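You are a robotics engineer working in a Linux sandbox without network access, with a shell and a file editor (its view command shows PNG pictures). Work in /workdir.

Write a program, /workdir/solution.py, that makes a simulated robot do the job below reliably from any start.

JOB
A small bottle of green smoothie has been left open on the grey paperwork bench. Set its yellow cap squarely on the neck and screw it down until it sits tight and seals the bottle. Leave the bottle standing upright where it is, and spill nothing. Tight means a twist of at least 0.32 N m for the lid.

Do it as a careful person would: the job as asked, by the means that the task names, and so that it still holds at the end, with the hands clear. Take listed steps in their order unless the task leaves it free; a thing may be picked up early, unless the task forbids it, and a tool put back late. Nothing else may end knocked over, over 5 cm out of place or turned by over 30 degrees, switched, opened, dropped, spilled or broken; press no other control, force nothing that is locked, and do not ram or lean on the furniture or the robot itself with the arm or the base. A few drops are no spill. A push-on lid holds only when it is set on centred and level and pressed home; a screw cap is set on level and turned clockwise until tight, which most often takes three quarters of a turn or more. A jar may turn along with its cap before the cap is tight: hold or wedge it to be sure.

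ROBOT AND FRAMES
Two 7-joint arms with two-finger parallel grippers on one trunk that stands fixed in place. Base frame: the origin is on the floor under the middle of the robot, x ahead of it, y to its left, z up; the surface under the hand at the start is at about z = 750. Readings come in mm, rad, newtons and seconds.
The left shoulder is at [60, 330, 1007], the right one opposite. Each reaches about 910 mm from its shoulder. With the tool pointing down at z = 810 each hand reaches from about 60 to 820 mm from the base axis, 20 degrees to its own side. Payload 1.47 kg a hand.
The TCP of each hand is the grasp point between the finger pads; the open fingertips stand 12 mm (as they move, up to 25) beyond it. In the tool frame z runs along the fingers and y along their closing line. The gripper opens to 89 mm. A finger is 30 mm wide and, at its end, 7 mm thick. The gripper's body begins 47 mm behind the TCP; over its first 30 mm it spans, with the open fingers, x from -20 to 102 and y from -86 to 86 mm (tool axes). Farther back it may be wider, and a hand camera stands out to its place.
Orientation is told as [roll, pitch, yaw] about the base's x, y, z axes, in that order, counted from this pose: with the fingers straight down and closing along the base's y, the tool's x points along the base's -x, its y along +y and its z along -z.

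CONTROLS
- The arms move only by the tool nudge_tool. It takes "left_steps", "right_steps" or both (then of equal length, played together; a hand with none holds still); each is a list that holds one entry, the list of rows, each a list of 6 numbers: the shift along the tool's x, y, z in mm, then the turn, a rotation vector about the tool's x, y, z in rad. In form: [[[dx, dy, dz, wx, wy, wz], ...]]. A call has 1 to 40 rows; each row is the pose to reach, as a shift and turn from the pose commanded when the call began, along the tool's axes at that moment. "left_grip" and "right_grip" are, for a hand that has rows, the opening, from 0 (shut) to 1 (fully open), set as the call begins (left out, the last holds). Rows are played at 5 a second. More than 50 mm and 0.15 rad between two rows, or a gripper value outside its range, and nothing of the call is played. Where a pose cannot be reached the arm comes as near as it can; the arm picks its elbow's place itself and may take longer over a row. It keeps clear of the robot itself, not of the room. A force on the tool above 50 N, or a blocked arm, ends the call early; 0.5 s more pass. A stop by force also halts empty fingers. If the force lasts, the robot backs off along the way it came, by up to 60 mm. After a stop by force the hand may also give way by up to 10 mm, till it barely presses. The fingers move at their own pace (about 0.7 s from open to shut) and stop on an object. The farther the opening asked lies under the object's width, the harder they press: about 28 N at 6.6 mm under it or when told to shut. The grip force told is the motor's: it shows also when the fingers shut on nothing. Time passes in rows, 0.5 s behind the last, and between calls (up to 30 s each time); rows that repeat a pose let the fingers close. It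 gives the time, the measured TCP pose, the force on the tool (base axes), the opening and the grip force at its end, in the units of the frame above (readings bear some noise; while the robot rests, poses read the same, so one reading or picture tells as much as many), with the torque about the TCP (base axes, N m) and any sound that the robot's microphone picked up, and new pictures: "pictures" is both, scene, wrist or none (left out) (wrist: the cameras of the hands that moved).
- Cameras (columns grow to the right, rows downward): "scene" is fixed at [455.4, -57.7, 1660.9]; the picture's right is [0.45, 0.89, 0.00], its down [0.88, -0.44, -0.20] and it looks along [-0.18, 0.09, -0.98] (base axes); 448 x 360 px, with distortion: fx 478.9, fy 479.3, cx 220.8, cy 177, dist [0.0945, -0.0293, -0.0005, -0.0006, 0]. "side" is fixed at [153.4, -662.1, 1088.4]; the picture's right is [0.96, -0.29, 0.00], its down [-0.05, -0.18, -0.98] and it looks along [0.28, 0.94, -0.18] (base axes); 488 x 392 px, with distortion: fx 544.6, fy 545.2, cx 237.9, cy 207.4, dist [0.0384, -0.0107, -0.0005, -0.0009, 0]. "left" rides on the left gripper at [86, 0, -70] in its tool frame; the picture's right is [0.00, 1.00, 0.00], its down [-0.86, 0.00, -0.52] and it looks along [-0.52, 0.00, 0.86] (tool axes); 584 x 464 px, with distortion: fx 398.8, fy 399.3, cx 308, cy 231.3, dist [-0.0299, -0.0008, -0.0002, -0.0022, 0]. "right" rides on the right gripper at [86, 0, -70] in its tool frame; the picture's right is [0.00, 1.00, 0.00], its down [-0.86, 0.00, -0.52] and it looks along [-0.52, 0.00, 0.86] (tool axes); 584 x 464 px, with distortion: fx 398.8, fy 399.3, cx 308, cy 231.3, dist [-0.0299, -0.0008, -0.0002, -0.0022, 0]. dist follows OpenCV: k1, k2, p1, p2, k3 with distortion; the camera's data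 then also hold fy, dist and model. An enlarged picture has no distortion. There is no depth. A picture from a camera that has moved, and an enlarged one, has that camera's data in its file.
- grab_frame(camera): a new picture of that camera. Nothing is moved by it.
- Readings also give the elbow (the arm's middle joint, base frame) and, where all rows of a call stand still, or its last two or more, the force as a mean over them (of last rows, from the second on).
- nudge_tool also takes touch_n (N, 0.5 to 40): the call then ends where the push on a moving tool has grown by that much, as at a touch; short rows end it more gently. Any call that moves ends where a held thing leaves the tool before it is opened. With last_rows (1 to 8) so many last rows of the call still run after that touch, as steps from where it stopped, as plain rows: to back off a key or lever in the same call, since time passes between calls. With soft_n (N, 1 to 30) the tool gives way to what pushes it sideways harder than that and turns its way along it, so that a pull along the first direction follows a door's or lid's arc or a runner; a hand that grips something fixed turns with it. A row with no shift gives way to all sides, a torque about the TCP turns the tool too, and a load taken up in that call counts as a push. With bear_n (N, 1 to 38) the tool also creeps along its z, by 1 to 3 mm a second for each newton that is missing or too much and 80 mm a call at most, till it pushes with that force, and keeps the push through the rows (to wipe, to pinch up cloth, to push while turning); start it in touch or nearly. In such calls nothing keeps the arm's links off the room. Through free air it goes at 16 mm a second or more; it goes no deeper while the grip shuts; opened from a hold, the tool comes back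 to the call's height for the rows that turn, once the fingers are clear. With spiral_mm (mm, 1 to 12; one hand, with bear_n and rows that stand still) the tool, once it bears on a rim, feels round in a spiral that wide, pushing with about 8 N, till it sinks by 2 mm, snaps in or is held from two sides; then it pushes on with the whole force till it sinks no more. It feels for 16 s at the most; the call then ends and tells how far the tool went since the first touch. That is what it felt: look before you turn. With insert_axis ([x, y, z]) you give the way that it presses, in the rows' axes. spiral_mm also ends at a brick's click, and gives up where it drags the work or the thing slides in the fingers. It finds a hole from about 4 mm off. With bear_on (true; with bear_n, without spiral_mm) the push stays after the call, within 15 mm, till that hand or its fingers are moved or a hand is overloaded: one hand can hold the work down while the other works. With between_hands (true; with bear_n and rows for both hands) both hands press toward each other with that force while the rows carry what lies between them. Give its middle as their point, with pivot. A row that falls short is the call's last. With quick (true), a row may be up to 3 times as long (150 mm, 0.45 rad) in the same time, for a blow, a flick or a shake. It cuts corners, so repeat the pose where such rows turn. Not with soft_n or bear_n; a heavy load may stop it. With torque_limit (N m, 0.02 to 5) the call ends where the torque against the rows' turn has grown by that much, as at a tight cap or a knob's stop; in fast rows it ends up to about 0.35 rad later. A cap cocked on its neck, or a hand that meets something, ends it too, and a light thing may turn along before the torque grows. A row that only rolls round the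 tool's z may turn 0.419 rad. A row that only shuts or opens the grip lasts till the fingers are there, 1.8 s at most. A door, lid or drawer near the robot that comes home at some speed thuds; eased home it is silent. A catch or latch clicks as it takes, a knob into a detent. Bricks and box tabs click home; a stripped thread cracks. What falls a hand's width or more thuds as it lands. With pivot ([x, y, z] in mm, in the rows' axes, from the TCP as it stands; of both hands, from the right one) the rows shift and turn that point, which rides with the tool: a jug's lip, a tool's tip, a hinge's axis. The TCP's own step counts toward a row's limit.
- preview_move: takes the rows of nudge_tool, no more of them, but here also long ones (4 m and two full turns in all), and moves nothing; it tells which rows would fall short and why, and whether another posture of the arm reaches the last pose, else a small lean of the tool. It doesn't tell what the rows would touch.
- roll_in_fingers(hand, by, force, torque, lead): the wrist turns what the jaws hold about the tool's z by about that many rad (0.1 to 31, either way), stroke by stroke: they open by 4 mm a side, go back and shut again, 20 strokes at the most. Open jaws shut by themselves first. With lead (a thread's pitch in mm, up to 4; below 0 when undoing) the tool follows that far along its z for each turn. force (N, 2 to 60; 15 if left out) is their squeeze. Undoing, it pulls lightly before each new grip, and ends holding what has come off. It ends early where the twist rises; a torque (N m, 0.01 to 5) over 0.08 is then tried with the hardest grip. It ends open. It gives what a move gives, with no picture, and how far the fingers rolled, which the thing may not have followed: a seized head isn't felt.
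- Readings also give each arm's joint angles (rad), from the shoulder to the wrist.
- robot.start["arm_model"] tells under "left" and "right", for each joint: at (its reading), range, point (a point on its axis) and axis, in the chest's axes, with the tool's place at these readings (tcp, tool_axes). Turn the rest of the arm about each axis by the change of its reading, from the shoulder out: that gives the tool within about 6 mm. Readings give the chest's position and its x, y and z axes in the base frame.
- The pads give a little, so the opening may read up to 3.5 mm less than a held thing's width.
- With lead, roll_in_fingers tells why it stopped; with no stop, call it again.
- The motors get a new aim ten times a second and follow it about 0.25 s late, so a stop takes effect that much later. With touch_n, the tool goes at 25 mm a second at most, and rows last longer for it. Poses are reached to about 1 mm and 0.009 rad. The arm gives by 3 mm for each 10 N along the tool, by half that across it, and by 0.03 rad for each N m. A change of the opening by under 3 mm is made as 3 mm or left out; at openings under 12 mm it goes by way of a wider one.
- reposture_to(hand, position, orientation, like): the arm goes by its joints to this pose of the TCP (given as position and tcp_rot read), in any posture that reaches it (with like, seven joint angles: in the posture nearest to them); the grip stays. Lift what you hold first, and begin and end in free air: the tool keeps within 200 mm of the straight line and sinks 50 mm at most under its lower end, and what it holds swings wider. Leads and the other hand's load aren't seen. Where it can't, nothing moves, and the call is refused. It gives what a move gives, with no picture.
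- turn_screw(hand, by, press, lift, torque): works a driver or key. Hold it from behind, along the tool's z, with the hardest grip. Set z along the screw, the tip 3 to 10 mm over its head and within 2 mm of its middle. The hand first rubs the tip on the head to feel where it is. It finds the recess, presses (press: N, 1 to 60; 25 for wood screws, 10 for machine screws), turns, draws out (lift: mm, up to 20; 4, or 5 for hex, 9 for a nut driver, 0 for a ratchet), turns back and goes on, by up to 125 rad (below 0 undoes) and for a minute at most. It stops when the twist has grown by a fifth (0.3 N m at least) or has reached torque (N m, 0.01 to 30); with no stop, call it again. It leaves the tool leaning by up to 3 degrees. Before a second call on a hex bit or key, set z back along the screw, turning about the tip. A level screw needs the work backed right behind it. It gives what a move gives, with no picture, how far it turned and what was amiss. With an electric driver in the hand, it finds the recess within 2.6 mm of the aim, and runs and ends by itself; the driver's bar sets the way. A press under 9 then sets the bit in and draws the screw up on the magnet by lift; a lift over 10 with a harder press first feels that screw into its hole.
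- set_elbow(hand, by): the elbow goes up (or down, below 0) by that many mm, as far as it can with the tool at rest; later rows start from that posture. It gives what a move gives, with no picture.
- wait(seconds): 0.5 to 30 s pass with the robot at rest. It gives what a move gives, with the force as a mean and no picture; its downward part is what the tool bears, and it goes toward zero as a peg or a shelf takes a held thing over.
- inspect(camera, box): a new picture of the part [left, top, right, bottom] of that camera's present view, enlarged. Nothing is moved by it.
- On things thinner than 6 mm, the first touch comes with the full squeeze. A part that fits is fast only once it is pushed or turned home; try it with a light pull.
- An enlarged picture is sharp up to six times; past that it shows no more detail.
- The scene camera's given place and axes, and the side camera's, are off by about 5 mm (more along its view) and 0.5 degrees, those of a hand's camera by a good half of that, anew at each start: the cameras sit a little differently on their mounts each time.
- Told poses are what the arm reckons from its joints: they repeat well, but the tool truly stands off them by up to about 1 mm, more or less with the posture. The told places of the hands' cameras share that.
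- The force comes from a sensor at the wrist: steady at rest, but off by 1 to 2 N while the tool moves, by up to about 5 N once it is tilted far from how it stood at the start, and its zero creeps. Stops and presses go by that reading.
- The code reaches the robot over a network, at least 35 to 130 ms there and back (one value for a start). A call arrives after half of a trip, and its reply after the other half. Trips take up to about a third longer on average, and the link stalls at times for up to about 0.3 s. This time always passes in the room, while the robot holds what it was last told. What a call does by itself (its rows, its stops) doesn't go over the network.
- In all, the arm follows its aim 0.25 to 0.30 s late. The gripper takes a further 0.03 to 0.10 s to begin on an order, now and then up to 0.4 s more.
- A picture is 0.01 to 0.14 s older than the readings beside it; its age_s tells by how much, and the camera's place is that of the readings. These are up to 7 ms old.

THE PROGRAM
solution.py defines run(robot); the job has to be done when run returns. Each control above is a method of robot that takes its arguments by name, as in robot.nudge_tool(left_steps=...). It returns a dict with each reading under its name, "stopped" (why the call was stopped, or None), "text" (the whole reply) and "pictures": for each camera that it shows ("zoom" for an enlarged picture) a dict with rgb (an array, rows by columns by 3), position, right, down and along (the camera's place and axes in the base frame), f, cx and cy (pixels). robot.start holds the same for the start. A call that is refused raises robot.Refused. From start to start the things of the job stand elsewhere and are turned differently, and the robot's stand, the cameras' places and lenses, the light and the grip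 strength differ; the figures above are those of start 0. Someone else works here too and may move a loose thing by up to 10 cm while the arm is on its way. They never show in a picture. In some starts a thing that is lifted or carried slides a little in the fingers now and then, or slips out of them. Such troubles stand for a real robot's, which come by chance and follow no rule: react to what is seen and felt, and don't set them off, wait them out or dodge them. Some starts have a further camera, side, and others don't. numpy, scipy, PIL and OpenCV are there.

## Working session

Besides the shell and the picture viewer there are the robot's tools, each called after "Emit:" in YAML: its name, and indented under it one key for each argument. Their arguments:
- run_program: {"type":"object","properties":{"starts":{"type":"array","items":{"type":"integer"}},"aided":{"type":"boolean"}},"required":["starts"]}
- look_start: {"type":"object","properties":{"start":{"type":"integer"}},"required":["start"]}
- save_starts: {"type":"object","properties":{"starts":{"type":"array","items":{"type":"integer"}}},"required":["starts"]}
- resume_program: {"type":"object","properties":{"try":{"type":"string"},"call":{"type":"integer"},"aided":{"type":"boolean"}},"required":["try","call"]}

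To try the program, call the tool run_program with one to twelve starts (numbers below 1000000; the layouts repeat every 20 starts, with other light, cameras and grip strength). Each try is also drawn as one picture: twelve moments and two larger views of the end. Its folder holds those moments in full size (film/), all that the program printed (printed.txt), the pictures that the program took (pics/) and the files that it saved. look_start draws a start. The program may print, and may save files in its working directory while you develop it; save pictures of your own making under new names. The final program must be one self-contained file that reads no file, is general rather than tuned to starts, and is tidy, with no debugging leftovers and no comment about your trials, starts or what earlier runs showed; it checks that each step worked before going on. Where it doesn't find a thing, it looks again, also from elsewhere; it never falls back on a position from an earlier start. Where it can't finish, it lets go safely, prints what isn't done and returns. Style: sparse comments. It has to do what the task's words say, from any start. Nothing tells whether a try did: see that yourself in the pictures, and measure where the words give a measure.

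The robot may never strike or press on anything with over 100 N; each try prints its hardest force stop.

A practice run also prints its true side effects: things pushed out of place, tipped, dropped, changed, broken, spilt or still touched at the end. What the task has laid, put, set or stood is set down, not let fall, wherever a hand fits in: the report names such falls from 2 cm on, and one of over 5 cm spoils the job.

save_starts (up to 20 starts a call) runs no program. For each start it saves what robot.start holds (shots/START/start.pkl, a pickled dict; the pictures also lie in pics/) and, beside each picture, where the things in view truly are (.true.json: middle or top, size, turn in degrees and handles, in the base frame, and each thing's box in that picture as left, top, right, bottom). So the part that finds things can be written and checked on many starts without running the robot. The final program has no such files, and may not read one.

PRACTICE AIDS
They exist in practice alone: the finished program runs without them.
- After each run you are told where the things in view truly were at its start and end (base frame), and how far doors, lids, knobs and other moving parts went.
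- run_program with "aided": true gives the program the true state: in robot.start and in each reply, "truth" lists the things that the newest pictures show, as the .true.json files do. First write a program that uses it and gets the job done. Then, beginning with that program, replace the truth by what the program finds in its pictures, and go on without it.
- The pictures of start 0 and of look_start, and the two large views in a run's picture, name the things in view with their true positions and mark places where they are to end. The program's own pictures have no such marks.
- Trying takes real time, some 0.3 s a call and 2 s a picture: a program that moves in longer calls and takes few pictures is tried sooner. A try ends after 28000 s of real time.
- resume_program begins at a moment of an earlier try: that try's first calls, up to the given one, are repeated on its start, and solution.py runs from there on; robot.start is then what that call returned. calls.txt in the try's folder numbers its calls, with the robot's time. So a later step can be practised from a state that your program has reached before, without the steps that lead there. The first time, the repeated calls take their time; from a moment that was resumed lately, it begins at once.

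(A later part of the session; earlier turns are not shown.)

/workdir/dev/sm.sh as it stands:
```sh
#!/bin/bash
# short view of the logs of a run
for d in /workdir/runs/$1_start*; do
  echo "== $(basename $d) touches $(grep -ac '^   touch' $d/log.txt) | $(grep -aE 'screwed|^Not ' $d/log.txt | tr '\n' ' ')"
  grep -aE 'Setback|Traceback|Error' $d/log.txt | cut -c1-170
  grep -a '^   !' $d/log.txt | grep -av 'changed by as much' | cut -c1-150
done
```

Emit:
run_program:
  starts: [28,29,30,31,32,33,34,35,36,37,38,39]

```text
start 28: the program ran to its end; ended at 96 s after 74 calls; force stops 0; side effects: none; picture: runs/014_start28/film.png
truly, at the start (base frame, mm): smoothie bottle middle [443.0, 46.0, 824.0], turned -150.0 degrees; lid middle [440.0, -60.0, 757.0], turned -180.0 degrees; set of order forms middle [625.0, -110.0, 752.0], turned -88.0 degrees; set of invoices middle [625.0, -280.0, 756.0], turned -90.0 degrees; set of invoices middle [625.0, -280.0, 752.0], turned -92.0 degrees
truly, at the end (base frame, mm): smoothie bottle middle [441.0, 46.0, 824.0], turned -151.0 degrees; lid middle [441.0, 46.0, 894.0], turned -84.0 degrees; training certificate middle [625.0, 230.0, 750.0], its own corners [[524.0, 309.0, 751.0], [517.0, 161.0, 750.0], [726.0, 151.0, 750.0], [733.0, 299.0, 750.0]], 100% lying open; set of contract pages middle [625.0, 60.0, 752.0], turned -92.0 degrees; set of order forms middle [625.0, -110.0, 752.0], turned -88.0 degrees; training certificate middle [625.0, 395.0, 750.0], its own corners [[518.0, 467.0, 750.0], [522.0, 319.0, 750.0], [732.0, 323.0, 750.0], [728.0, 471.0, 751.0]], 100% lying open; printing calculator zero key middle [755.0, 35.0, 785.0], slid to -0.0 (shut 0.0, open 2.0); printing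 calculator total key middle [755.0, 10.0, 785.0], slid to -0.0 (shut 0.0, open 2.0); set of invoices middle [625.0, -280.0, 756.0], turned -90.0 degrees; printing calculator one key middle [780.0, 35.0, 785.0], slid to -0.0 (shut 0.0, open 2.0); set of invoices middle [625.0, -280.0, 752.0], turned -92.0 degrees; printing calculator two key middle [780.0, 10.0, 785.0], slid to -0.0 (shut 0.0, open 2.0); printing calculator power switch middle [759.0, -87.0, 787.0], turned to -12.0 degrees (shut -12.0, open 12.0); printing calculator three key middle [780.0, -15.0, 785.0], slid to -0.0 (shut 0.0, open 2.0); printing calculator four key middle [805.0, 35.0, 785.0], slid to -0.0 (shut 0.0, open 2.0); printing calculator five key middle [805.0, 10.0, 785.0], slid to -0.0 (shut 0.0, open 2.0)
truly, parts that move: label printer print key slides from 0 (shut) to 2 (open) mm: -0 at the start, -0 to -0 on the way, -0 at the end; printing calculator zero key slides from 0 (shut) to 2 (open) mm: -0 at the start, -0 to -0 on the way, -0 at the end; printing calculator total key slides from 0 (shut) to 2 (open) mm: -0 at the start, -0 to -0 on the way, -0 at the end; printing calculator one key slides from 0 (shut) to 2 (open) mm: -0 at the start, -0 to -0 on the way, -0 at the end; printing calculator two key slides from 0 (shut) to 2 (open) mm: -0 at the start, -0 to -0 on the way, -0 at the end; printing calculator four key slides from 0 (shut) to 2 (open) mm: -0 at the start, -0 to -0 on the way, -0 at the end; printing calculator three key slides from 0 (shut) to 2 (open) mm: -0 at the start, -0 to -0 on the way, -0 at the end; printing calculator five key slides from 0 (shut) to 2 (open) mm: -0 at the start, -0 to -0 on the way, -0 at the end

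start 29: the program ran to its end; ended at 124 s after 101 calls; force stops 0; side effects: none; picture: runs/014_start29/film.png
truly, at the start (base frame, mm): smoothie bottle middle [491.0, 79.0, 824.0], turned 137.0 degrees; lid middle [490.0, -60.0, 757.0], turned 180.0 degrees; set of order forms middle [675.0, -110.0, 752.0], turned -88.0 degrees; set of invoices middle [675.0, -280.0, 756.0], turned -90.0 degrees; set of invoices middle [675.0, -280.0, 752.0], turned -92.0 degrees; training certificate middle [675.0, 230.0, 750.0], its own corners [[574.0, 309.0, 751.0], [567.0, 161.0, 750.0], [776.0, 151.0, 750.0], [784.0, 298.0, 750.0]], 100% lying open; set of contract pages middle [675.0, 60.0, 752.0], turned -92.0 degrees
truly, at the end (base frame, mm): smoothie bottle middle [492.0, 78.0, 824.0], turned 136.0 degrees; lid middle [492.0, 78.0, 894.0], turned -83.0 degrees; training certificate middle [675.0, 230.0, 750.0], its own corners [[574.0, 309.0, 751.0], [567.0, 161.0, 750.0], [776.0, 151.0, 750.0], [784.0, 298.0, 750.0]], 100% lying open; set of contract pages middle [675.0, 60.0, 752.0], turned -92.0 degrees; set of order forms middle [675.0, -110.0, 752.0], turned -88.0 degrees; training certificate middle [675.0, 395.0, 750.0], its own corners [[569.0, 466.0, 750.0], [572.0, 318.0, 750.0], [782.0, 323.0, 750.0], [778.0, 471.0, 751.0]], 100% lying open; printing calculator power switch middle [809.0, -87.0, 787.0], turned to -12.0 degrees (shut -12.0, open 12.0); set of invoices middle [675.0, -280.0, 756.0], turned -90.0 degrees; set of invoices middle [675.0, -280.0, 752.0], turned -92.0 degrees
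truly, parts that move: label printer print key slides from 0 (shut) to 2 (open) mm: -0 at the start, -0 to -0 on the way, -0 at the end; printing calculator zero key slides from 0 (shut) to 2 (open) mm: -0 at the start, -0 to -0 on the way, -0 at the end; printing calculator total key slides from 0 (shut) to 2 (open) mm: -0 at the start, -0 to -0 on the way, -0 at the end; printing calculator one key slides from 0 (shut) to 2 (open) mm: -0 at the start, -0 to -0 on the way, -0 at the end; printing calculator two key slides from 0 (shut) to 2 (open) mm: -0 at the start, -0 to -0 on the way, -0 at the end; printing calculator four key slides from 0 (shut) to 2 (open) mm: -0 at the start, -0 to -0 on the way, -0 at the end; printing calculator three key slides from 0 (shut) to 2 (open) mm: -0 at the start, -0 to -0 on the way, -0 at the end; printing calculator five key slides from 0 (shut) to 2 (open) mm: -0 at the start, -0 to -0 on the way, -0 at the end

start 30: the program ran to its end; ended at 89 s after 77 calls; force stops 0; side effects: none; picture: runs/014_start30/film.png
truly, at the start (base frame, mm): smoothie bottle middle [353.0, 42.0, 824.0], turned 6.0 degrees; lid middle [390.0, -110.0, 757.0], turned 180.0 degrees; set of order forms middle [575.0, -160.0, 752.0], turned -88.0 degrees; set of invoices middle [575.0, -330.0, 756.0], turned -90.0 degrees; set of invoices middle [575.0, -330.0, 752.0], turned -92.0 degrees; set of contract pages middle [575.0, 10.0, 752.0], turned -92.0 degrees; printing calculator power switch middle [709.0, -137.0, 787.0], turned to -12.0 degrees (shut -12.0, open 12.0); printing calculator total key middle [705.0, -40.0, 785.0], slid to -0.0 (shut 0.0, open 2.0); printing calculator plus key middle [730.0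, -90.0, 785.0], slid to -0.0 (shut 0.0, open 2.0); printing calculator zero key middle [705.0, -15.0, 785.0], slid to -0.0 (shut 0.0, open 2.0); printing calculator three key middle [730.0, -65.0, 785.0], slid to -0.0 (shut 0.0, open 2.0); printing calculator two key middle [730.0, -40.0, 785.0], slid to -0.0 (shut 0.0, open 2.0); printing calculator times key middle [755.0, -90.0, 785.0], slid to -0.0 (shut 0.0, open 2.0); training certificate middle [575.0, 180.0, 750.0], its own corners [[474.0, 259.0, 751.0], [467.0, 111.0, 750.0], [676.0, 101.0, 750.0], [684.0, 249.0, 750.0]], 100% lying open; printing calculator one key middle [730.0, -15.0, 785.0], slid to -0.0 (shut 0.0, open 2.0); printing calculator six key middle [755.0, -65.0, 785.0], slid to -0.0 (shut 0.0, open 2.0)
truly, at the end (base frame, mm): smoothie bottle middle [351.0, 42.0, 824.0], turned 5.0 degrees; lid middle [351.0, 42.0, 894.0], turned -98.0 degrees; training certificate middle [575.0, 180.0, 750.0], its own corners [[474.0, 259.0, 751.0], [467.0, 111.0, 750.0], [676.0, 101.0, 750.0], [684.0, 249.0, 750.0]], 100% lying open; set of contract pages middle [575.0, 10.0, 752.0], turned -92.0 degrees; training certificate middle [575.0, 345.0, 750.0], its own corners [[469.0, 416.0, 750.0], [472.0, 268.0, 750.0], [682.0, 273.0, 750.0], [678.0, 421.0, 751.0]], 100% lying open; set of order forms middle [575.0, -160.0, 752.0], turned -88.0 degrees; set of invoices middle [575.0, -330.0, 756.0], turned -90.0 degrees; set of invoices middle [575.0, -330.0, 752.0], turned -92.0 degrees; pencil middle [572.0, 490.0, 753.0], turned -179.0 degrees
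truly, parts that move: printing calculator power switch turns from -12 (shut) to 12 (open) degrees: -12 at the start, -12 to -12 on the way, -12 at the end; printing calculator total key slides from 0 (shut) to 2 (open) mm: -0 at the start, -0 to -0 on the way, -0 at the end; printing calculator plus key slides from 0 (shut) to 2 (open) mm: -0 at the start, -0 to -0 on the way, -0 at the end; printing calculator zero key slides from 0 (shut) to 2 (open) mm: -0 at the start, -0 to -0 on the way, -0 at the end; printing calculator three key slides from 0 (shut) to 2 (open) mm: -0 at the start, -0 to -0 on the way, -0 at the end; printing calculator two key slides from 0 (shut) to 2 (open) mm: -0 at the start, -0 to -0 on the way, -0 at the end; printing calculator times key slides from 0 (shut) to 2 (open) mm: -0 at the start, -0 to -0 on the way, -0 at the end; printing calculator one key slides from 0 (shut) to 2 (open) mm: -0 at the start, -0 to -0 on the way, -0 at the end

start 31: the program ran to its end; ended at 86 s after 74 calls; force stops 0; side effects: none; picture: runs/014_start31/film.png
truly, at the start (base frame, mm): smoothie bottle middle [384.0, 162.0, 824.0], turned -17.0 degrees; lid middle [440.0, -60.0, 757.0], turned 180.0 degrees; set of order forms middle [625.0, -110.0, 752.0], turned -88.0 degrees; set of contract pages middle [625.0, 60.0, 752.0], turned -92.0 degrees; training certificate middle [625.0, 230.0, 750.0], its own corners [[524.0, 309.0, 751.0], [517.0, 161.0, 750.0], [726.0, 151.0, 750.0], [734.0, 298.0, 750.0]], 100% lying open; set of invoices middle [625.0, -280.0, 756.0], turned -90.0 degrees; set of invoices middle [625.0, -280.0, 752.0], turned -92.0 degrees; printing calculator power switch middle [759.0,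 -87.0, 787.0], turned to -12.0 degrees (shut -12.0, open 12.0); printing calculator total key middle [755.0, 10.0, 785.0], slid to -0.0 (shut 0.0, open 2.0); training certificate middle [625.0, 395.0, 750.0], its own corners [[519.0, 466.0, 750.0], [522.0, 318.0, 750.0], [732.0, 323.0, 750.0], [728.0, 471.0, 751.0]], 100% lying open; printing calculator zero key middle [755.0, 35.0, 785.0], slid to -0.0 (shut 0.0, open 2.0); printing calculator plus key middle [780.0, -40.0, 785.0], slid to -0.0 (shut 0.0, open 2.0); printing calculator three key middle [780.0, -15.0, 785.0], slid to -0.0 (shut 0.0, open 2.0); printing calculator two key middle [780.0, 10.0, 785.0], slid to -0.0 (shut 0.0, open 2.0); printing calculator one key middle [780.0, 35.0, 785.0], slid to -0.0 (shut 0.0, open 2.0); printing calculator times key middle [805.0, -40.0, 785.0], slid to -0.0 (shut 0.0, open 2.0)
truly, at the end (base frame, mm): smoothie bottle middle [386.0, 160.0, 824.0], turned -16.0 degrees; lid middle [386.0, 160.0, 894.0], turned -84.0 degrees; training certificate middle [625.0, 230.0, 750.0], its own corners [[524.0, 309.0, 751.0], [517.0, 161.0, 750.0], [726.0, 151.0, 750.0], [734.0, 298.0, 750.0]], 100% lying open; training certificate middle [625.0, 395.0, 750.0], its own corners [[519.0, 466.0, 750.0], [522.0, 318.0, 750.0], [732.0, 323.0, 750.0], [728.0, 471.0, 751.0]], 100% lying open; set of contract pages middle [625.0, 60.0, 752.0], turned -92.0 degrees; set of order forms middle [625.0, -110.0, 752.0], turned -88.0 degrees; printing calculator zero key middle [755.0, 35.0, 785.0], slid to -0.0 (shut 0.0, open 2.0)
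truly, parts that move: printing calculator power switch turns from -12 (shut) to 12 (open) degrees: -12 at the start, -12 to -12 on the way, -12 at the end; printing calculator total key slides from 0 (shut) to 2 (open) mm: -0 at the start, -0 to -0 on the way, -0 at the end; printing calculator zero key slides from 0 (shut) to 2 (open) mm: -0 at the start, -0 to -0 on the way, -0 at the end; printing calculator plus key slides from 0 (shut) to 2 (open) mm: -0 at the start, -0 to -0 on the way, -0 at the end; printing calculator three key slides from 0 (shut) to 2 (open) mm: -0 at the start, -0 to -0 on the way, -0 at the end; printing calculator two key slides from 0 (shut) to 2 (open) mm: -0 at the start, -0 to -0 on the way, -0 at the end; printing calculator one key slides from 0 (shut) to 2 (open) mm: -0 at the start, -0 to -0 on the way, -0 at the end; printing calculator times key slides from 0 (shut) to 2 (open) mm: -0 at the start, -0 to -0 on the way, -0 at the end

start 32: the program ran to its end; ended at 93 s after 74 calls; force stops 0; side effects: none; picture: runs/014_start32/film.png
truly, at the start (base frame, mm): smoothie bottle middle [491.0, 32.0, 824.0], turned -8.0 degrees; lid middle [490.0, -60.0, 757.0], turned 180.0 degrees
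truly, at the end (base frame, mm): smoothie bottle middle [491.0, 31.0, 824.0], turned -8.0 degrees; lid middle [491.0, 31.0, 894.0], turned -84.0 degrees; set of contract pages middle [675.0, 60.0, 752.0], turned -92.0 degrees; training certificate middle [675.0, 230.0, 750.0], its own corners [[574.0, 309.0, 751.0], [567.0, 161.0, 750.0], [776.0, 151.0, 750.0], [784.0, 298.0, 750.0]], 100% lying open; set of order forms middle [675.0, -110.0, 752.0], turned -88.0 degrees; training certificate middle [675.0, 395.0, 750.0], its own corners [[569.0, 466.0, 750.0], [572.0, 318.0, 750.0], [782.0, 323.0, 750.0], [778.0, 471.0, 751.0]], 100% lying open; set of invoices middle [675.0, -280.0, 756.0], turned -90.0 degrees; set of invoices middle [675.0, -280.0, 752.0], turned -92.0 degrees
truly, parts that move: printing calculator zero key slides from 0 (shut) to 2 (open) mm: -0 at the start, -0 to -0 on the way, -0 at the end; label printer print key slides from 0 (shut) to 2 (open) mm: -0 at the start, -0 to -0 on the way, -0 at the end; printing calculator total key slides from 0 (shut) to 2 (open) mm: -0 at the start, -0 to -0 on the way, -0 at the end; printing calculator one key slides from 0 (shut) to 2 (open) mm: -0 at the start, -0 to -0 on the way, -0 at the end; printing calculator two key slides from 0 (shut) to 2 (open) mm: -0 at the start, -0 to -0 on the way, -0 at the end; printing calculator four key slides from 0 (shut) to 2 (open) mm: -0 at the start, -0 to -0 on the way, -0 at the end; printing calculator three key slides from 0 (shut) to 2 (open) mm: -0 at the start, -0 to -0 on the way, -0 at the end; printing calculator five key slides from 0 (shut) to 2 (open) mm: -0 at the start, -0 to -0 on the way, -0 at the end

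start 33: the program ran to its end; ended at 86 s after 73 calls; force stops 0; side effects: none; picture: runs/014_start33/film.png
truly, at the start (base frame, mm): smoothie bottle middle [299.0, 86.0, 824.0], turned 130.0 degrees; lid middle [390.0, -60.0, 757.0], turned 180.0 degrees; set of order forms middle [575.0, -110.0, 752.0], turned -88.0 degrees; training certificate middle [575.0, 230.0, 750.0], its own corners [[474.0, 309.0, 751.0], [467.0, 161.0, 750.0], [676.0, 151.0, 750.0], [684.0, 299.0, 750.0]], 100% lying open; set of contract pages middle [575.0, 60.0, 752.0], turned -92.0 degrees; training certificate middle [575.0, 395.0, 750.0], its own corners [[469.0, 466.0, 750.0], [472.0, 318.0, 750.0], [682.0, 323.0, 750.0], [678.0, 471.0, 751.0]], 100% lying open; set of invoices middle [575.0, -280.0, 756.0], turned -90.0 degrees
truly, at the end (base frame, mm): smoothie bottle middle [301.0, 84.0, 824.0], turned 133.0 degrees; lid middle [301.0, 84.0, 894.0], turned -85.0 degrees; training certificate middle [575.0, 230.0, 750.0], its own corners [[474.0, 309.0, 751.0], [467.0, 161.0, 750.0], [676.0, 151.0, 750.0], [684.0, 299.0, 750.0]], 100% lying open; set of contract pages middle [575.0, 60.0, 752.0], turned -92.0 degrees; set of order forms middle [575.0, -110.0, 752.0], turned -88.0 degrees; printing calculator zero key middle [705.0, 35.0, 785.0], slid to -0.0 (shut 0.0, open 2.0); printing calculator total key middle [705.0, 10.0, 785.0], slid to -0.0 (shut 0.0, open 2.0)
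truly, parts that move: printing calculator zero key slides from 0 (shut) to 2 (open) mm: -0 at the start, -0 to -0 on the way, -0 at the end; label printer print key slides from 0 (shut) to 2 (open) mm: -0 at the start, -0 to -0 on the way, -0 at the end; printing calculator total key slides from 0 (shut) to 2 (open) mm: -0 at the start, -0 to -0 on the way, -0 at the end; printing calculator one key slides from 0 (shut) to 2 (open) mm: -0 at the start, -0 to -0 on the way, -0 at the end; printing calculator two key slides from 0 (shut) to 2 (open) mm: -0 at the start, -0 to -0 on the way, -0 at the end; printing calculator three key slides from 0 (shut) to 2 (open) mm: -0 at the start, -0 to -0 on the way, -0 at the end; printing calculator four key slides from 0 (shut) to 2 (open) mm: -0 at the start, -0 to -0 on the way, -0 at the end; printing calculator five key slides from 0 (shut) to 2 (open) mm: -0 at the start, -0 to -0 on the way, -0 at the end

start 34: the program ran to its end; ended at 86 s after 75 calls; force stops 0; side effects: none; picture: runs/014_start34/film.png
truly, at the start (base frame, mm): smoothie bottle middle [381.0, 17.0, 824.0], turned -46.0 degrees; lid middle [390.0, -60.0, 757.0], turned -180.0 degrees; training certificate middle [575.0, 230.0, 750.0], its own corners [[474.0, 309.0, 751.0], [467.0, 161.0, 750.0], [676.0, 151.0, 750.0], [683.0, 299.0, 750.0]], 100% lying open; set of contract pages middle [575.0, 60.0, 752.0], turned -92.0 degrees; training certificate middle [575.0, 395.0, 750.0], its own corners [[468.0, 467.0, 750.0], [472.0, 319.0, 750.0], [682.0, 323.0, 750.0], [678.0, 471.0, 751.0]], 100% lying open; set of order forms middle [575.0, -110.0, 752.0], turned -88.0 degrees; set of invoices middle [575.0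, -280.0, 756.0], turned -90.0 degrees; set of invoices middle [575.0, -280.0, 752.0], turned -92.0 degrees; label printer print key middle [783.0, 147.0, 838.0], slid to -0.0 (shut 0.0, open 2.0); printing calculator zero key middle [705.0, 35.0, 785.0], slid to -0.0 (shut 0.0, open 2.0)
truly, at the end (base frame, mm): smoothie bottle middle [380.0, 17.0, 824.0], turned -46.0 degrees; lid middle [380.0, 17.0, 894.0], turned -81.0 degrees; set of contract pages middle [575.0, 60.0, 752.0], turned -92.0 degrees; training certificate middle [575.0, 230.0, 750.0], its own corners [[474.0, 309.0, 751.0], [467.0, 161.0, 750.0], [676.0, 151.0, 750.0], [683.0, 299.0, 750.0]], 100% lying open; set of order forms middle [575.0, -110.0, 752.0], turned -88.0 degrees; set of invoices middle [575.0, -280.0, 756.0], turned -90.0 degrees; set of invoices middle [575.0, -280.0, 752.0], turned -92.0 degrees; training certificate middle [575.0, 395.0, 750.0], its own corners [[468.0, 467.0, 750.0], [472.0, 319.0, 750.0], [682.0, 323.0, 750.0], [678.0, 471.0, 751.0]], 100% lying open; label printer print key middle [783.0, 147.0, 838.0], slid to -0.0 (shut 0.0, open 2.0); printing calculator three key middle [730.0, -15.0, 785.0], slid to -0.0 (shut 0.0, open 2.0); printing calculator plus key middle [730.0, -40.0, 785.0], slid to -0.0 (shut 0.0, open 2.0); printing calculator power switch middle [709.0, -87.0, 787.0], turned to -12.0 degrees (shut -12.0, open 12.0)
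truly, parts that move: label printer print key slides from 0 (shut) to 2 (open) mm: -0 at the start, -0 to -0 on the way, -0 at the end; printing calculator zero key slides from 0 (shut) to 2 (open) mm: -0 at the start, -0 to -0 on the way, -0 at the end; printing calculator total key slides from 0 (shut) to 2 (open) mm: -0 at the start, -0 to -0 on the way, -0 at the end; printing calculator one key slides from 0 (shut) to 2 (open) mm: -0 at the start, -0 to -0 on the way, -0 at the end; printing calculator two key slides from 0 (shut) to 2 (open) mm: -0 at the start, -0 to -0 on the way, -0 at the end; printing calculator four key slides from 0 (shut) to 2 (open) mm: -0 at the start, -0 to -0 on the way, -0 at the end; printing calculator three key slides from 0 (shut) to 2 (open) mm: -0 at the start, -0 to -0 on the way, -0 at the end; printing calculator five key slides from 0 (shut) to 2 (open) mm: -0 at the start, -0 to -0 on the way, -0 at the end

start 35: the program ran to its end; ended at 85 s after 74 calls; force stops 0; side effects: none; picture: runs/014_start35/film.png
truly, at the start (base frame, mm): smoothie bottle middle [381.0, 35.0, 824.0], turned 156.0 degrees; lid middle [440.0, -60.0, 757.0], turned 180.0 degrees; training certificate middle [625.0, 230.0, 750.0], its own corners [[524.0, 309.0, 751.0], [517.0, 161.0, 750.0], [726.0, 151.0, 750.0], [734.0, 298.0, 750.0]], 100% lying open; set of contract pages middle [625.0, 60.0, 752.0], turned -92.0 degrees; training certificate middle [625.0, 395.0, 750.0], its own corners [[519.0, 466.0, 750.0], [522.0, 318.0, 750.0], [732.0, 323.0, 750.0], [728.0, 471.0, 751.0]], 100% lying open; printing calculator zero key middle [755.0, 35.0, 785.0], slid to -0.0 (shut 0.0, open 2.0); printing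 calculator total key middle [755.0, 10.0, 785.0], slid to -0.0 (shut 0.0, open 2.0); set of order forms middle [625.0, -110.0, 752.0], turned -88.0 degrees; printing calculator one key middle [780.0, 35.0, 785.0], slid to -0.0 (shut 0.0, open 2.0); label printer print key middle [833.0, 147.0, 838.0], slid to -0.0 (shut 0.0, open 2.0)
truly, at the end (base frame, mm): smoothie bottle middle [380.0, 35.0, 824.0], turned 156.0 degrees; lid middle [380.0, 35.0, 894.0], turned -84.0 degrees; set of contract pages middle [625.0, 60.0, 752.0], turned -92.0 degrees; training certificate middle [625.0, 230.0, 750.0], its own corners [[524.0, 309.0, 751.0], [517.0, 161.0, 750.0], [726.0, 151.0, 750.0], [734.0, 298.0, 750.0]], 100% lying open; set of order forms middle [625.0, -110.0, 752.0], turned -88.0 degrees; training certificate middle [625.0, 395.0, 750.0], its own corners [[519.0, 466.0, 750.0], [522.0, 318.0, 750.0], [732.0, 323.0, 750.0], [728.0, 471.0, 751.0]], 100% lying open; printing calculator zero key middle [755.0, 35.0, 785.0], slid to -0.0 (shut 0.0, open 2.0); printing calculator total key middle [755.0, 10.0, 785.0], slid to -0.0 (shut 0.0, open 2.0); set of invoices middle [625.0, -280.0, 756.0], turned -90.0 degrees; set of invoices middle [625.0, -280.0, 752.0], turned -92.0 degrees; printing calculator one key middle [780.0, 35.0, 785.0], slid to -0.0 (shut 0.0, open 2.0); printing calculator two key middle [780.0, 10.0, 785.0], slid to -0.0 (shut 0.0, open 2.0); label printer print key middle [833.0, 147.0, 838.0], slid to -0.0 (shut 0.0, open 2.0); printing calculator three key middle [780.0, -15.0, 785.0], slid to -0.0 (shut 0.0, open 2.0)
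truly, parts that move: printing calculator zero key slides from 0 (shut) to 2 (open) mm: -0 at the start, -0 to -0 on the way, -0 at the end; printing calculator total key slides from 0 (shut) to 2 (open) mm: -0 at the start, -0 to -0 on the way, -0 at the end; printing calculator one key slides from 0 (shut) to 2 (open) mm: -0 at the start, -0 to -0 on the way, -0 at the end; label printer print key slides from 0 (shut) to 2 (open) mm: -0 at the start, -0 to -0 on the way, -0 at the end; printing calculator two key slides from 0 (shut) to 2 (open) mm: -0 at the start, -0 to -0 on the way, -0 at the end; printing calculator three key slides from 0 (shut) to 2 (open) mm: -0 at the start, -0 to -0 on the way, -0 at the end; printing calculator four key slides from 0 (shut) to 2 (open) mm: -0 at the start, -0 to -0 on the way, -0 at the end; printing calculator plus key slides from 0 (shut) to 2 (open) mm: -0 at the start, -0 to -0 on the way, -0 at the end

start 36: the program ran to its end; ended at 88 s after 75 calls; force stops 0; side effects: none; picture: runs/014_start36/film.png
truly, at the start (base frame, mm): smoothie bottle middle [386.0, 184.0, 824.0], turned 46.0 degrees; lid middle [490.0, -10.0, 757.0], turned 180.0 degrees; set of order forms middle [675.0, -60.0, 752.0], turned -88.0 degrees; set of invoices middle [675.0, -230.0, 756.0], turned -90.0 degrees; set of invoices middle [675.0, -230.0, 752.0], turned -92.0 degrees; set of contract pages middle [675.0, 110.0, 752.0], turned -92.0 degrees; printing calculator power switch middle [809.0, -37.0, 787.0], turned to -12.0 degrees (shut -12.0, open 12.0); printing calculator total key middle [805.0, 60.0, 785.0], slid to -0.0 (shut 0.0, open 2.0); printing calculator plus key middle [830.0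, 10.0, 785.0], slid to -0.0 (shut 0.0, open 2.0); printing calculator zero key middle [805.0, 85.0, 785.0], slid to -0.0 (shut 0.0, open 2.0); printing calculator three key middle [830.0, 35.0, 785.0], slid to -0.0 (shut 0.0, open 2.0); printing calculator two key middle [830.0, 60.0, 785.0], slid to -0.0 (shut 0.0, open 2.0); printing calculator times key middle [855.0, 10.0, 785.0], slid to -0.0 (shut 0.0, open 2.0)
truly, at the end (base frame, mm): smoothie bottle middle [387.0, 183.0, 824.0], turned 46.0 degrees; lid middle [387.0, 183.0, 894.0], turned -84.0 degrees; training certificate middle [675.0, 280.0, 750.0], its own corners [[574.0, 359.0, 751.0], [567.0, 211.0, 750.0], [776.0, 201.0, 750.0], [784.0, 348.0, 750.0]], 100% lying open; training certificate middle [675.0, 445.0, 750.0], its own corners [[569.0, 516.0, 750.0], [572.0, 368.0, 750.0], [782.0, 373.0, 750.0], [778.0, 521.0, 751.0]], 100% lying open; set of contract pages middle [675.0, 110.0, 752.0], turned -92.0 degrees; set of order forms middle [675.0, -60.0, 752.0], turned -88.0 degrees
truly, parts that move: printing calculator power switch turns from -12 (shut) to 12 (open) degrees: -12 at the start, -12 to -12 on the way, -12 at the end; printing calculator total key slides from 0 (shut) to 2 (open) mm: -0 at the start, -0 to -0 on the way, -0 at the end; printing calculator plus key slides from 0 (shut) to 2 (open) mm: -0 at the start, -0 to -0 on the way, -0 at the end; printing calculator zero key slides from 0 (shut) to 2 (open) mm: -0 at the start, -0 to -0 on the way, -0 at the end; printing calculator three key slides from 0 (shut) to 2 (open) mm: -0 at the start, -0 to -0 on the way, -0 at the end; printing calculator two key slides from 0 (shut) to 2 (open) mm: -0 at the start, -0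 to -0 on the way, -0 at the end; printing calculator times key slides from 0 (shut) to 2 (open) mm: -0 at the start, -0 to -0 on the way, -0 at the end

start 37: the program ran to its end; ended at 97 s after 75 calls; force stops 0; side effects: none; picture: runs/014_start37/film.png
truly, at the start (base frame, mm): smoothie bottle middle [459.0, 131.0, 824.0], turned -74.0 degrees; lid middle [440.0, -60.0, 757.0], turned 180.0 degrees; set of order forms middle [625.0, -110.0, 752.0], turned -88.0 degrees; training certificate middle [625.0, 230.0, 750.0], its own corners [[524.0, 309.0, 751.0], [517.0, 161.0, 750.0], [726.0, 151.0, 750.0], [734.0, 298.0, 750.0]], 100% lying open; set of contract pages middle [625.0, 60.0, 752.0], turned -92.0 degrees; set of invoices middle [625.0, -280.0, 756.0], turned -90.0 degrees; set of invoices middle [625.0, -280.0, 752.0], turned -92.0 degrees; printing calculator power switch middle [759.0, -87.0, 787.0], turned to -12.0 degrees (shut -12.0, open 12.0); printing calculator total key middle [755.0, 10.0, 785.0], slid to -0.0 (shut 0.0, open 2.0); training certificate middle [625.0, 395.0, 750.0], its own corners [[519.0, 466.0, 750.0], [522.0, 318.0, 750.0], [732.0, 323.0, 750.0], [728.0, 471.0, 751.0]], 100% lying open; printing calculator zero key middle [755.0, 35.0, 785.0], slid to -0.0 (shut 0.0, open 2.0); printing calculator plus key middle [780.0, -40.0, 785.0], slid to -0.0 (shut 0.0, open 2.0); printing calculator three key middle [780.0, -15.0, 785.0], slid to -0.0 (shut 0.0, open 2.0); printing calculator two key middle [780.0, 10.0, 785.0], slid to -0.0 (shut 0.0, open 2.0); printing calculator one key middle [780.0, 35.0, 785.0], slid to -0.0 (shut 0.0, open 2.0); printing calculator times key middle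 [805.0, -40.0, 785.0], slid to -0.0 (shut 0.0, open 2.0)
truly, at the end (base frame, mm): smoothie bottle middle [461.0, 130.0, 824.0], turned -73.0 degrees; lid middle [461.0, 130.0, 894.0], turned -84.0 degrees; training certificate middle [625.0, 230.0, 750.0], its own corners [[524.0, 309.0, 751.0], [517.0, 161.0, 750.0], [726.0, 151.0, 750.0], [734.0, 298.0, 750.0]], 100% lying open; training certificate middle [625.0, 395.0, 750.0], its own corners [[519.0, 466.0, 750.0], [522.0, 318.0, 750.0], [732.0, 323.0, 750.0], [728.0, 471.0, 751.0]], 100% lying open; set of contract pages middle [625.0, 60.0, 752.0], turned -92.0 degrees; set of order forms middle [625.0, -110.0, 752.0], turned -88.0 degrees; printing calculator zero key middle [755.0, 35.0, 785.0], slid to -0.0 (shut 0.0, open 2.0); label printer print key middle [833.0, 147.0, 838.0], slid to -0.0 (shut 0.0, open 2.0); pencil middle [622.0, 540.0, 753.0], turned -179.0 degrees; pencil middle [622.0, 570.0, 753.0], turned 178.0 degrees; set of invoices middle [625.0, -280.0, 756.0], turned -90.0 degrees; set of invoices middle [625.0, -280.0, 752.0], turned -92.0 degrees; label printer middle [865.0, 200.0, 792.0], turned -90.0 degrees; pencil middle [622.0, 600.0, 753.0], turned -176.0 degrees; label printer lid middle [909.0, 200.0, 858.0], turned to -0.0 degrees (shut 0.0, open 100.0)
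truly, parts that move: printing calculator power switch turns from -12 (shut) to 12 (open) degrees: -12 at the start, -12 to -12 on the way, -12 at the end; printing calculator total key slides from 0 (shut) to 2 (open) mm: -0 at the start, -0 to -0 on the way, -0 at the end; printing calculator zero key slides from 0 (shut) to 2 (open) mm: -0 at the start, -0 to -0 on the way, -0 at the end; printing calculator plus key slides from 0 (shut) to 2 (open) mm: -0 at the start, -0 to -0 on the way, -0 at the end; printing calculator three key slides from 0 (shut) to 2 (open) mm: -0 at the start, -0 to -0 on the way, -0 at the end; printing calculator two key slides from 0 (shut) to 2 (open) mm: -0 at the start, -0 to -0 on the way, -0 at the end; printing calculator one key slides from 0 (shut) to 2 (open) mm: -0 at the start, -0 to -0 on the way, -0 at the end; printing calculator times key slides from 0 (shut) to 2 (open) mm: -0 at the start, -0 to -0 on the way, -0 at the end

start 38: the program ran to its end; ended at 88 s after 74 calls; force stops 0; side effects: none; picture: runs/014_start38/film.png
truly, at the start (base frame, mm): smoothie bottle middle [497.0, 119.0, 824.0], turned 23.0 degrees; lid middle [490.0, -10.0, 757.0], turned 180.0 degrees; training certificate middle [675.0, 280.0, 750.0], its own corners [[574.0, 359.0, 751.0], [567.0, 211.0, 750.0], [776.0, 201.0, 750.0], [784.0, 348.0, 750.0]], 100% lying open; set of order forms middle [675.0, -60.0, 752.0], turned -88.0 degrees; training certificate middle [675.0, 445.0, 750.0], its own corners [[569.0, 516.0, 750.0], [572.0, 368.0, 750.0], [782.0, 373.0, 750.0], [778.0, 521.0, 751.0]], 100% lying open; set of invoices middle [675.0, -230.0, 756.0], turned -90.0 degrees; set of invoices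 middle [675.0, -230.0, 752.0], turned -92.0 degrees; set of contract pages middle [675.0, 110.0, 752.0], turned -92.0 degrees; printing calculator power switch middle [809.0, -37.0, 787.0], turned to -12.0 degrees (shut -12.0, open 12.0); pencil middle [672.0, 590.0, 753.0], turned -179.0 degrees
truly, at the end (base frame, mm): smoothie bottle middle [497.0, 119.0, 824.0], turned 23.0 degrees; lid middle [497.0, 119.0, 894.0], turned -84.0 degrees; training certificate middle [675.0, 280.0, 750.0], its own corners [[574.0, 359.0, 751.0], [567.0, 211.0, 750.0], [776.0, 201.0, 750.0], [784.0, 348.0, 750.0]], 100% lying open; set of contract pages middle [675.0, 110.0, 752.0], turned -92.0 degrees; set of order forms middle [675.0, -60.0, 752.0], turned -88.0 degrees; training certificate middle [675.0, 445.0, 750.0], its own corners [[569.0, 516.0, 750.0], [572.0, 368.0, 750.0], [782.0, 373.0, 750.0], [778.0, 521.0, 751.0]], 100% lying open; printing calculator total key middle [805.0, 60.0, 785.0], slid to -0.0 (shut 0.0, open 2.0); printing calculator power switch middle [809.0, -37.0, 787.0], turned to -12.0 degrees (shut -12.0, open 12.0); set of invoices middle [675.0, -230.0, 756.0], turned -90.0 degrees; set of invoices middle [675.0, -230.0, 752.0], turned -92.0 degrees; printing calculator plus key middle [830.0, 10.0, 785.0], slid to -0.0 (shut 0.0, open 2.0)
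truly, parts that move: printing calculator power switch turns from -12 (shut) to 12 (open) degrees: -12 at the start, -12 to -12 on the way, -12 at the end; label printer print key slides from 0 (shut) to 2 (open) mm: -0 at the start, -0 to -0 on the way, -0 at the end; printing calculator zero key slides from 0 (shut) to 2 (open) mm: -0 at the start, -0 to -0 on the way, -0 at the end; printing calculator total key slides from 0 (shut) to 2 (open) mm: -0 at the start, -0 to -0 on the way, -0 at the end; printing calculator one key slides from 0 (shut) to 2 (open) mm: -0 at the start, -0 to -0 on the way, -0 at the end; printing calculator two key slides from 0 (shut) to 2 (open) mm: -0 at the start, -0 to -0 on the way, -0 at the end; printing calculator four key slides from 0 (shut) to 2 (open) mm: -0 at the start, -0 to -0 on the way, -0 at the end; printing calculator three key slides from 0 (shut) to 2 (open) mm: -0 at the start, -0 to -0 on the way, -0 at the end

start 39: the program ran to its end; ended at 87 s after 74 calls; force stops 0; side effects: none; picture: runs/014_start39/film.png
truly, at the start (base frame, mm): smoothie bottle middle [341.0, 61.0, 824.0], turned 101.0 degrees; lid middle [440.0, -110.0, 757.0], turned 180.0 degrees; set of order forms middle [625.0, -160.0, 752.0], turned -88.0 degrees; set of contract pages middle [625.0, 10.0, 752.0], turned -92.0 degrees; set of invoices middle [625.0, -330.0, 756.0], turned -90.0 degrees; set of invoices middle [625.0, -330.0, 752.0], turned -92.0 degrees; printing calculator power switch middle [759.0, -137.0, 787.0], turned to -12.0 degrees (shut -12.0, open 12.0); printing calculator total key middle [755.0, -40.0, 785.0], slid to -0.0 (shut 0.0, open 2.0); printing calculator zero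 key middle [755.0, -15.0, 785.0], slid to -0.0 (shut 0.0, open 2.0); printing calculator plus key middle [780.0, -90.0, 785.0], slid to -0.0 (shut 0.0, open 2.0); printing calculator three key middle [780.0, -65.0, 785.0], slid to -0.0 (shut 0.0, open 2.0); printing calculator two key middle [780.0, -40.0, 785.0], slid to -0.0 (shut 0.0, open 2.0); printing calculator one key middle [780.0, -15.0, 785.0], slid to -0.0 (shut 0.0, open 2.0); printing calculator times key middle [805.0, -90.0, 785.0], slid to -0.0 (shut 0.0, open 2.0); training certificate middle [625.0, 180.0, 750.0], its own corners [[524.0, 259.0, 751.0], [517.0, 111.0, 750.0], [726.0, 101.0, 750.0], [734.0, 248.0, 750.0]], 100% lying open; printing calculator six key middle [805.0, -65.0, 785.0], slid to -0.0 (shut 0.0, open 2.0)
truly, at the end (base frame, mm): smoothie bottle middle [342.0, 60.0, 824.0], turned 101.0 degrees; lid middle [342.0, 60.0, 894.0], turned -84.0 degrees; training certificate middle [625.0, 180.0, 750.0], its own corners [[524.0, 259.0, 751.0], [517.0, 111.0, 750.0], [726.0, 101.0, 750.0], [734.0, 248.0, 750.0]], 100% lying open; set of contract pages middle [625.0, 10.0, 752.0], turned -92.0 degrees; training certificate middle [625.0, 345.0, 750.0], its own corners [[519.0, 416.0, 750.0], [522.0, 268.0, 750.0], [732.0, 273.0, 750.0], [728.0, 421.0, 751.0]], 100% lying open; set of order forms middle [625.0, -160.0, 752.0], turned -88.0 degrees
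truly, parts that move: printing calculator power switch turns from -12 (shut) to 12 (open) degrees: -12 at the start, -12 to -12 on the way, -12 at the end; printing calculator total key slides from 0 (shut) to 2 (open) mm: -0 at the start, -0 to -0 on the way, -0 at the end; printing calculator zero key slides from 0 (shut) to 2 (open) mm: -0 at the start, -0 to -0 on the way, -0 at the end; printing calculator plus key slides from 0 (shut) to 2 (open) mm: -0 at the start, -0 to -0 on the way, -0 at the end; printing calculator three key slides from 0 (shut) to 2 (open) mm: -0 at the start, -0 to -0 on the way, -0 at the end; printing calculator two key slides from 0 (shut) to 2 (open) mm: -0 at the start, -0 to -0 on the way, -0 at the end; printing calculator one key slides from 0 (shut) to 2 (open) mm: -0 at the start, -0 to -0 on the way, -0 at the end; printing calculator times key slides from 0 (shut) to 2 (open) mm: -0 at the start, -0 to -0 on the way, -0 at the end
```

```bash
cd /workdir; dev/sm.sh 014; grep -av '^   !' runs/014_start29/log.txt | sed -n 8,70p | cut -c1-140
```

```text
== 014_start28 touches 1 | The cap is screwed tight at 0.56 N m. 
== 014_start29 touches 1 | The cap is screwed tight at 0.56 N m. 
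== 014_start30 touches 1 | The cap is screwed tight at 0.56 N m. 
== 014_start31 touches 1 | The cap is screwed tight at 0.58 N m. 
== 014_start32 touches 1 | The cap is screwed tight at 0.56 N m. 
== 014_start33 touches 1 | The cap is screwed tight at 0.59 N m. 
== 014_start34 touches 1 | The cap is screwed tight at 0.58 N m. 
== 014_start35 touches 1 | The cap is screwed tight at 0.58 N m. 
== 014_start36 touches 1 | The cap is screwed tight at 0.60 N m. 
== 014_start37 touches 1 | The cap is screwed tight at 0.57 N m. 
== 014_start38 touches 1 | The cap is screwed tight at 0.58 N m. 
== 014_start39 touches 1 | The cap is screwed tight at 0.58 N m. 
      collar [494.89  73.29 880.52] 0.93 guess [496.   72.6 874. ] score 0.77
      collar [486.34  79.   880.14] 0.96 guess [485.5  78.6 874. ] score 0.89
      collar [497.1   83.79 876.08] 1.00 guess [496.   81.6 877. ] score 0.89
   calibration [492.32  78.05   5.4    3.21  -4.08] misfit [-0.37 -0.3   0.    0.39 -0.17 -0.02 -0.02  0.46  0.02]
      loose [491.14 -59.61 755.41] [ 0. -0.  1.] 1.00 1
   plan (np.float64(22.0), np.float64(0.0), 0.0, np.float64(73.78957364766609)) gap 138
      take 170 [491.09 -60.75 756.  ] [ 0. -0.  1.] 1.00
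      take 70 [490.08 -59.85 757.71] [-0. -0.  1.] 1.00
      take 20 [489.71 -59.96 757.55] [-0.  0.  1.] 1.00
      way up: fits 1.00 0.70 contrast -0.18
   gripped [489.3 -58.5 777.7] 40.0 27.7 [-0.2  0.   0.2]
      held [ 1.36 -0.   20.  ] [-0. -0. -1.] seen [ 1.02  0.   19.83] 0.78
      held [ 1.36 -0.   20.  ] [-0. -0. -1.] seen [ 0.32  0.   20.99] 0.84
      collar [492.65  79.8  880.42] 1.00 guess [492.32  79.55 877.  ] score 1.01
      held [ 1.36 -0.   20.  ] [-0. -0. -1.] seen [ 0.65  0.   20.31] 0.80
   touch 897.6 [492.8  78.7 917.6] [-0.8 -0.2  0.6] [ 0.05 -0.06  0.01]
      held [ 1.36 -0.   20.  ] [-0. -0. -1.] seen [ 0.24  0.   21.03] 0.82
      on neck: both [491.99  78.54 896.43] 1.00 alone [493.04  78.29 895.32] [-0. -0.  1.] 0.91
   on neck [491.99  78.54 896.43] [0. 0. 1.] 1.00 [492.29  78.16 883.  ]
   twist 0.30 -2.25 [492.5  78.4 917. ] [-2.  -1.8  5.3] 0.100
   twist 0.38 -2.17 [492.5  78.4 916.9] [-1.7 -1.8  5.2] 0.090
   twist 0.46 -2.09 [492.6  78.4 916.9] [-2.1 -1.9  6.8] 0.100
   twist 0.84 -1.73 [492.5  78.8 916.6] [-2.4 -2.3  7.1] 0.090
   twist 0.92 -1.66 [492.1  78.6 916.4] [-1.8 -1.7  6.9] 0.090
   twist 1.00 -1.58 [492.2  78.6 916.4] [-1.  -1.3  5.2] 0.090
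   twist 1.08 -1.50 [492.2  78.7 916.3] [-1.8 -1.6  6.6] 0.090
   twist 1.24 -1.35 [491.9  78.7 916.2] [-1.2 -1.6  5.1] 0.090
   twist 1.32 -1.28 [492.   78.6 916.2] [-1.4 -1.6  5. ] 0.090
   twist 1.40 -1.21 [492.   78.6 916.1] [-1.6 -1.7  6.3] 0.090
   twist 1.48 -1.13 [492.1  78.7 916.1] [-2.1 -2.2  6.9] 0.090
   twist 1.86 -0.77 [492.4  78.6 915.8] [-1.9 -1.7  6.2] 0.090
   twist 2.70 0.03 [492.7  78.5 915.2] [-1.9 -1.8  4.8] 0.090
   twist 2.86 0.18 [492.8  78.5 915.2] [-2.9 -1.7  7.1] 0.090
   twist 2.94 0.26 [492.7  78.5 915.1] [-2.9 -1.8  7. ] 0.100
   twist 3.02 0.33 [492.7  78.5 915. ] [-2.6 -1.6  6.8] 0.090
   twist 3.10 0.41 [492.5  78.5 915. ] [-1.6 -1.6  5.1] 0.090
   twist 3.18 0.48 [492.4  78.5 914.9] [-1.6 -1.5  4.5] 0.090
   twist 3.26 0.56 [492.4  78.6 914.9] [-2.1 -1.6  5.2] 0.100
   twist 3.34 0.63 [492.5  78.6 914.8] [-2.9 -2.   7.1] 0.100
   twist 3.42 0.71 [492.5  78.6 914.8] [-2.3 -1.6  5.3] 0.090
   twist 3.50 0.79 [492.5  78.6 914.7] [-2.7 -1.8  6.9] 0.100
   twist 3.58 0.87 [492.5  78.6 914.7] [-2.  -1.3  5.2] 0.100
   twist 3.66 0.94 [492.4  78.4 914.6] [-2.4 -0.9  5.4] 0.100
   twist 3.74 1.02 [492.4  78.5 914.6] [-2.3 -1.3  5.5] 0.090
   twist 3.82 1.10 [492.3  78.5 914.5] [-2.4 -1.6  5.6] 0.090
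   twist 3.90 1.17 [492.4  78.5 914.5] [-2.7 -2.   6.7] 0.090
   twist 4.06 1.32 [492.3  78.6 914.3] [-2.1 -1.7  5.7] 0.100
   twist 4.22 1.48 [492.3  78.5 914.2] [-1.7 -1.1  6.6] 0.090
   twist 4.30 1.55 [492.3  78.6 914.2] [-2.7 -2.3  6.8] 0.170
   twist 4.38 1.62 [492.4  78.7 914.2] [-2.8 -2.2  7.1] 0.270
   twist 4.46 1.70 [492.2  78.6 914.1] [-2.3 -1.8  5.5] 0.380
   twist 4.54 1.77 [492.2  78.8 914. ] [-2.3 -1.9  5.4] 0.470
   twist 4.62 1.85 [492.1  79.  914. ] [-2.5 -2.1  6.6] 0.560
      on neck: both [492.33  78.24 894.88] 1.00 alone [492.07  73.81 898.36] [ 0.   -0.27  0.96] 0.81
   end [492.33  78.24 894.88] [0. 0. 1.] 1.00 [492.29  78.16 883.  ]
The cap is screwed tight at 0.56 N m.
```

```bash
cd /workdir; for d in runs/013_start* runs/014_start*; do echo "$(basename $d) $(grep -a ' loose' $d/log.txt | head -1 | cut -c12-40) | $(grep -a '      held' $d/log.txt | sed -E 's/ +held (\[[^]]*\]).*/\1/' | uniq | tr -d '\n' | tr -s ' ') | $(grep -a '^   held' $d/log.txt | cut -c8-18) | $(grep -a 'twist' $d/log.txt | tail -1 | cut -c9-20)"; done; grep -a -i -E 'slid|slip|left the' runs/008_start{1,7,10}/*.txt | cut -c1-200 | head
```

```text
013_start22  [ 439.63 -109.3   757.94] [0 | [-0.58 0. 19.9 ] |  52.8 27.6  |  4.66 1.83 [
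013_start23  [439.63 -60.87 754.53] [ 0.  | [ 0.6 0. 19.3] |  53.2 21.2  |  4.74 1.93 [
013_start24  [ 440.42 -110.19  757.14] [  | [ 0.15 -0. 20. ] |  53.2 27.1  |  4.66 1.90 [
013_start25  [ 490.62 -110.48  756.68] [  | [ 0.06 -0. 20.2 ] |  52.8 26.5  |  4.66 1.93 [
013_start26  [ 439.84 -109.61  758.92] [  | [ 0.25 0. 19.7 ] |  53.5 27.5  |  4.66 1.83 [
013_start27  [439.85 -58.53 754.97] [0. 0 | [-0.19 -0. 20. ][-0.98 0. 21.5 ] |  52.4 27.4  |  4.90 2.08 [
014_start28  [440.71 -58.69 755.65] [ 0.  | [ 0.53 0. 20.5 ] |  52.6 27.0  |  4.66 1.90 [
014_start29  [491.14 -59.61 755.41] [ 0.  | [ 1.36 -0. 20. ] |  53.2 27.3  |  4.62 1.85 [
014_start30  [ 389.72 -110.87  757.57] [0 | [ 0.31 -0. 20.6 ][-0.5 -0. 22.04] |  53.7 23.8  |  4.90 2.07 [
014_start31  [441.29 -59.25 756.18] [ 0.  | [-0.02 -0. 19.3 ] |  53.6 27.3  |  4.66 1.85 [
014_start32  [490.05 -58.5  755.92] [ 0.  | [ 0.74 -0. 20.1 ] |  54.0 23.3  |  4.66 1.91 [
014_start33  [391.38 -60.17 757.08] [ 0.  | [-0.03 -0. 19.78] |  53.2 21.9  |  4.66 1.84 [
014_start34  [389.73 -60.77 756.58] [ 0.  | [ 0.08 -0. 19.8 ] |  53.5 26.9  |  4.66 1.85 [
014_start35  [439.11 -59.29 755.79] [ 0.  | [ 0.25 -0. 19.78] |  53.0 27.5  |  4.66 1.84 [
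014_start36  [492.04 -10.43 758.7 ] [0. 0 | [-0.68 -0. 19.55] |  53.7 27.6  |  4.66 1.84 [
014_start37  [440.23 -60.66 755.94] [ 0.  | [-0.42 -0. 19.9 ] |  54.0 21.8  |  4.66 1.86 [
014_start38  [488.43 -10.36 755.64] [ 0.  | [ 0.47 -0. 16.9 ] |  53.5 27.8  |  4.66 1.85 [
014_start39  [ 440.61 -109.41  755.09] [0 | [ 0.24 0. 19.9 ][ 0.11 0. 21.88] |  53.8 20.7  |  4.66 1.84 [
runs/008_start1/printed.txt:   TEXT nudge_tool ['heard: thud', 'stopped in row 5 (right hand): the held thing left the tool; the commanded pose is now the measured one']
```

```bash
cd /workdir; grep -aE 'take|gripped|held|touch|neck|!' runs/014_start38/log.txt | cut -c1-130; echo; grep -aE 'Setback|held|!' runs/009_start21/printed.txt | cut -c1-130; echo;  grep -aE 'held|touch' runs/014_start39/log.txt | cut -c1-130
```

```text
   held 53.5 27.8 [ 0.6 -0.7  0.3]
      take 170 [488.81 -10.73 757.32] [ 0. -0.  1.] 1.00
      take 70 [489.22 -10.84 757.9 ] [0. 0. 1.] 1.00
      take 20 [489.69 -10.86 757.93] [0. 0. 1.] 1.00
   gripped [489.7 -10.2 777.7] 39.9 27.5 [-0.1  0.1  0. ]
      held [ 0.47 -0.   16.9 ] [-0. -0. -1.] seen [ 0.47 -0.   16.9 ] 0.76
      held [ 0.47 -0.   16.9 ] [-0. -0. -1.] seen [-0.01  0.   17.22] 0.76
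      held [ 0.47 -0.   16.9 ] [-0. -0. -1.] seen [-0.03  0.   17.3 ] 0.77
   ! 40 nudge_tool stopped in row 8 (right hand): the force on the tool changed by as much as  []
   touch 897.7 [496.5 118.7 914.6] [0.5 0.1 0.3] [-0.02 -0.07 -0.01]
      held [ 0.47 -0.   16.9 ] [-0. -0. -1.] seen [-0.17  0.   17.68] 0.76
      on neck: both [496.13 118.4  896.95] 1.00 alone [496.53 118.57 896.57] [ 0. -0.  1.] 0.92
   on neck [496.13 118.4  896.95] [0. 0. 1.] 1.00 [496.18 117.93 883.  ]
      on neck: both [496.22 118.09 894.99] 1.00 alone [496.82 116.68 896.69] [ 0. -0.  1.] 0.73

   held 53.4 27.0 [3.2 0.6 0.2]
      held [ 0.13 -0.   20.24] [ 0. -0. -1.] seen [-0.47  0.   20.09] 0.83
      held [ 0.13 -0.   20.24] [ 0. -0. -1.] seen [-0.5   0.   20.73] 0.81
      held [ 0.13 -0.   20.24] [ 0. -0. -1.] seen [ 0.34 -0.   20.01] 0.80
   ! 41 nudge_tool stopped in row 5 (right hand): the force on the tool changed by as much as was asked; the  ["stopped in row 5 (
   ! 42 nudge_tool stopped in row 4 (right hand): it sank and bears again, or is held from two sides; the com ['stopped in row 4 (
      held [-1.8  -0.   22.38] [ 0.  0. -1.] seen [-1.8  -0.   22.38] 0.72

   held 53.8 20.7 [0.  0.  0.2]
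      held [ 0.24  0.   19.9 ] [-0. -0. -1.] seen [ 0.02  0.   20.62] 0.79
      held [ 0.24  0.   19.9 ] [-0. -0. -1.] seen [-0.54  0.   21.23] 0.79
      held [ 0.11  0.   21.88] [ 0. -0. -1.] seen [ 0.11  0.   21.88] 0.83
   touch 895.1 [341.5  61.2 917. ] [0.5 0.5 0.2] [ 0.04 -0.04  0.  ]
      held [ 0.11  0.   21.88] [ 0. -0. -1.] seen [-0.6   0.   21.34] 0.80
```

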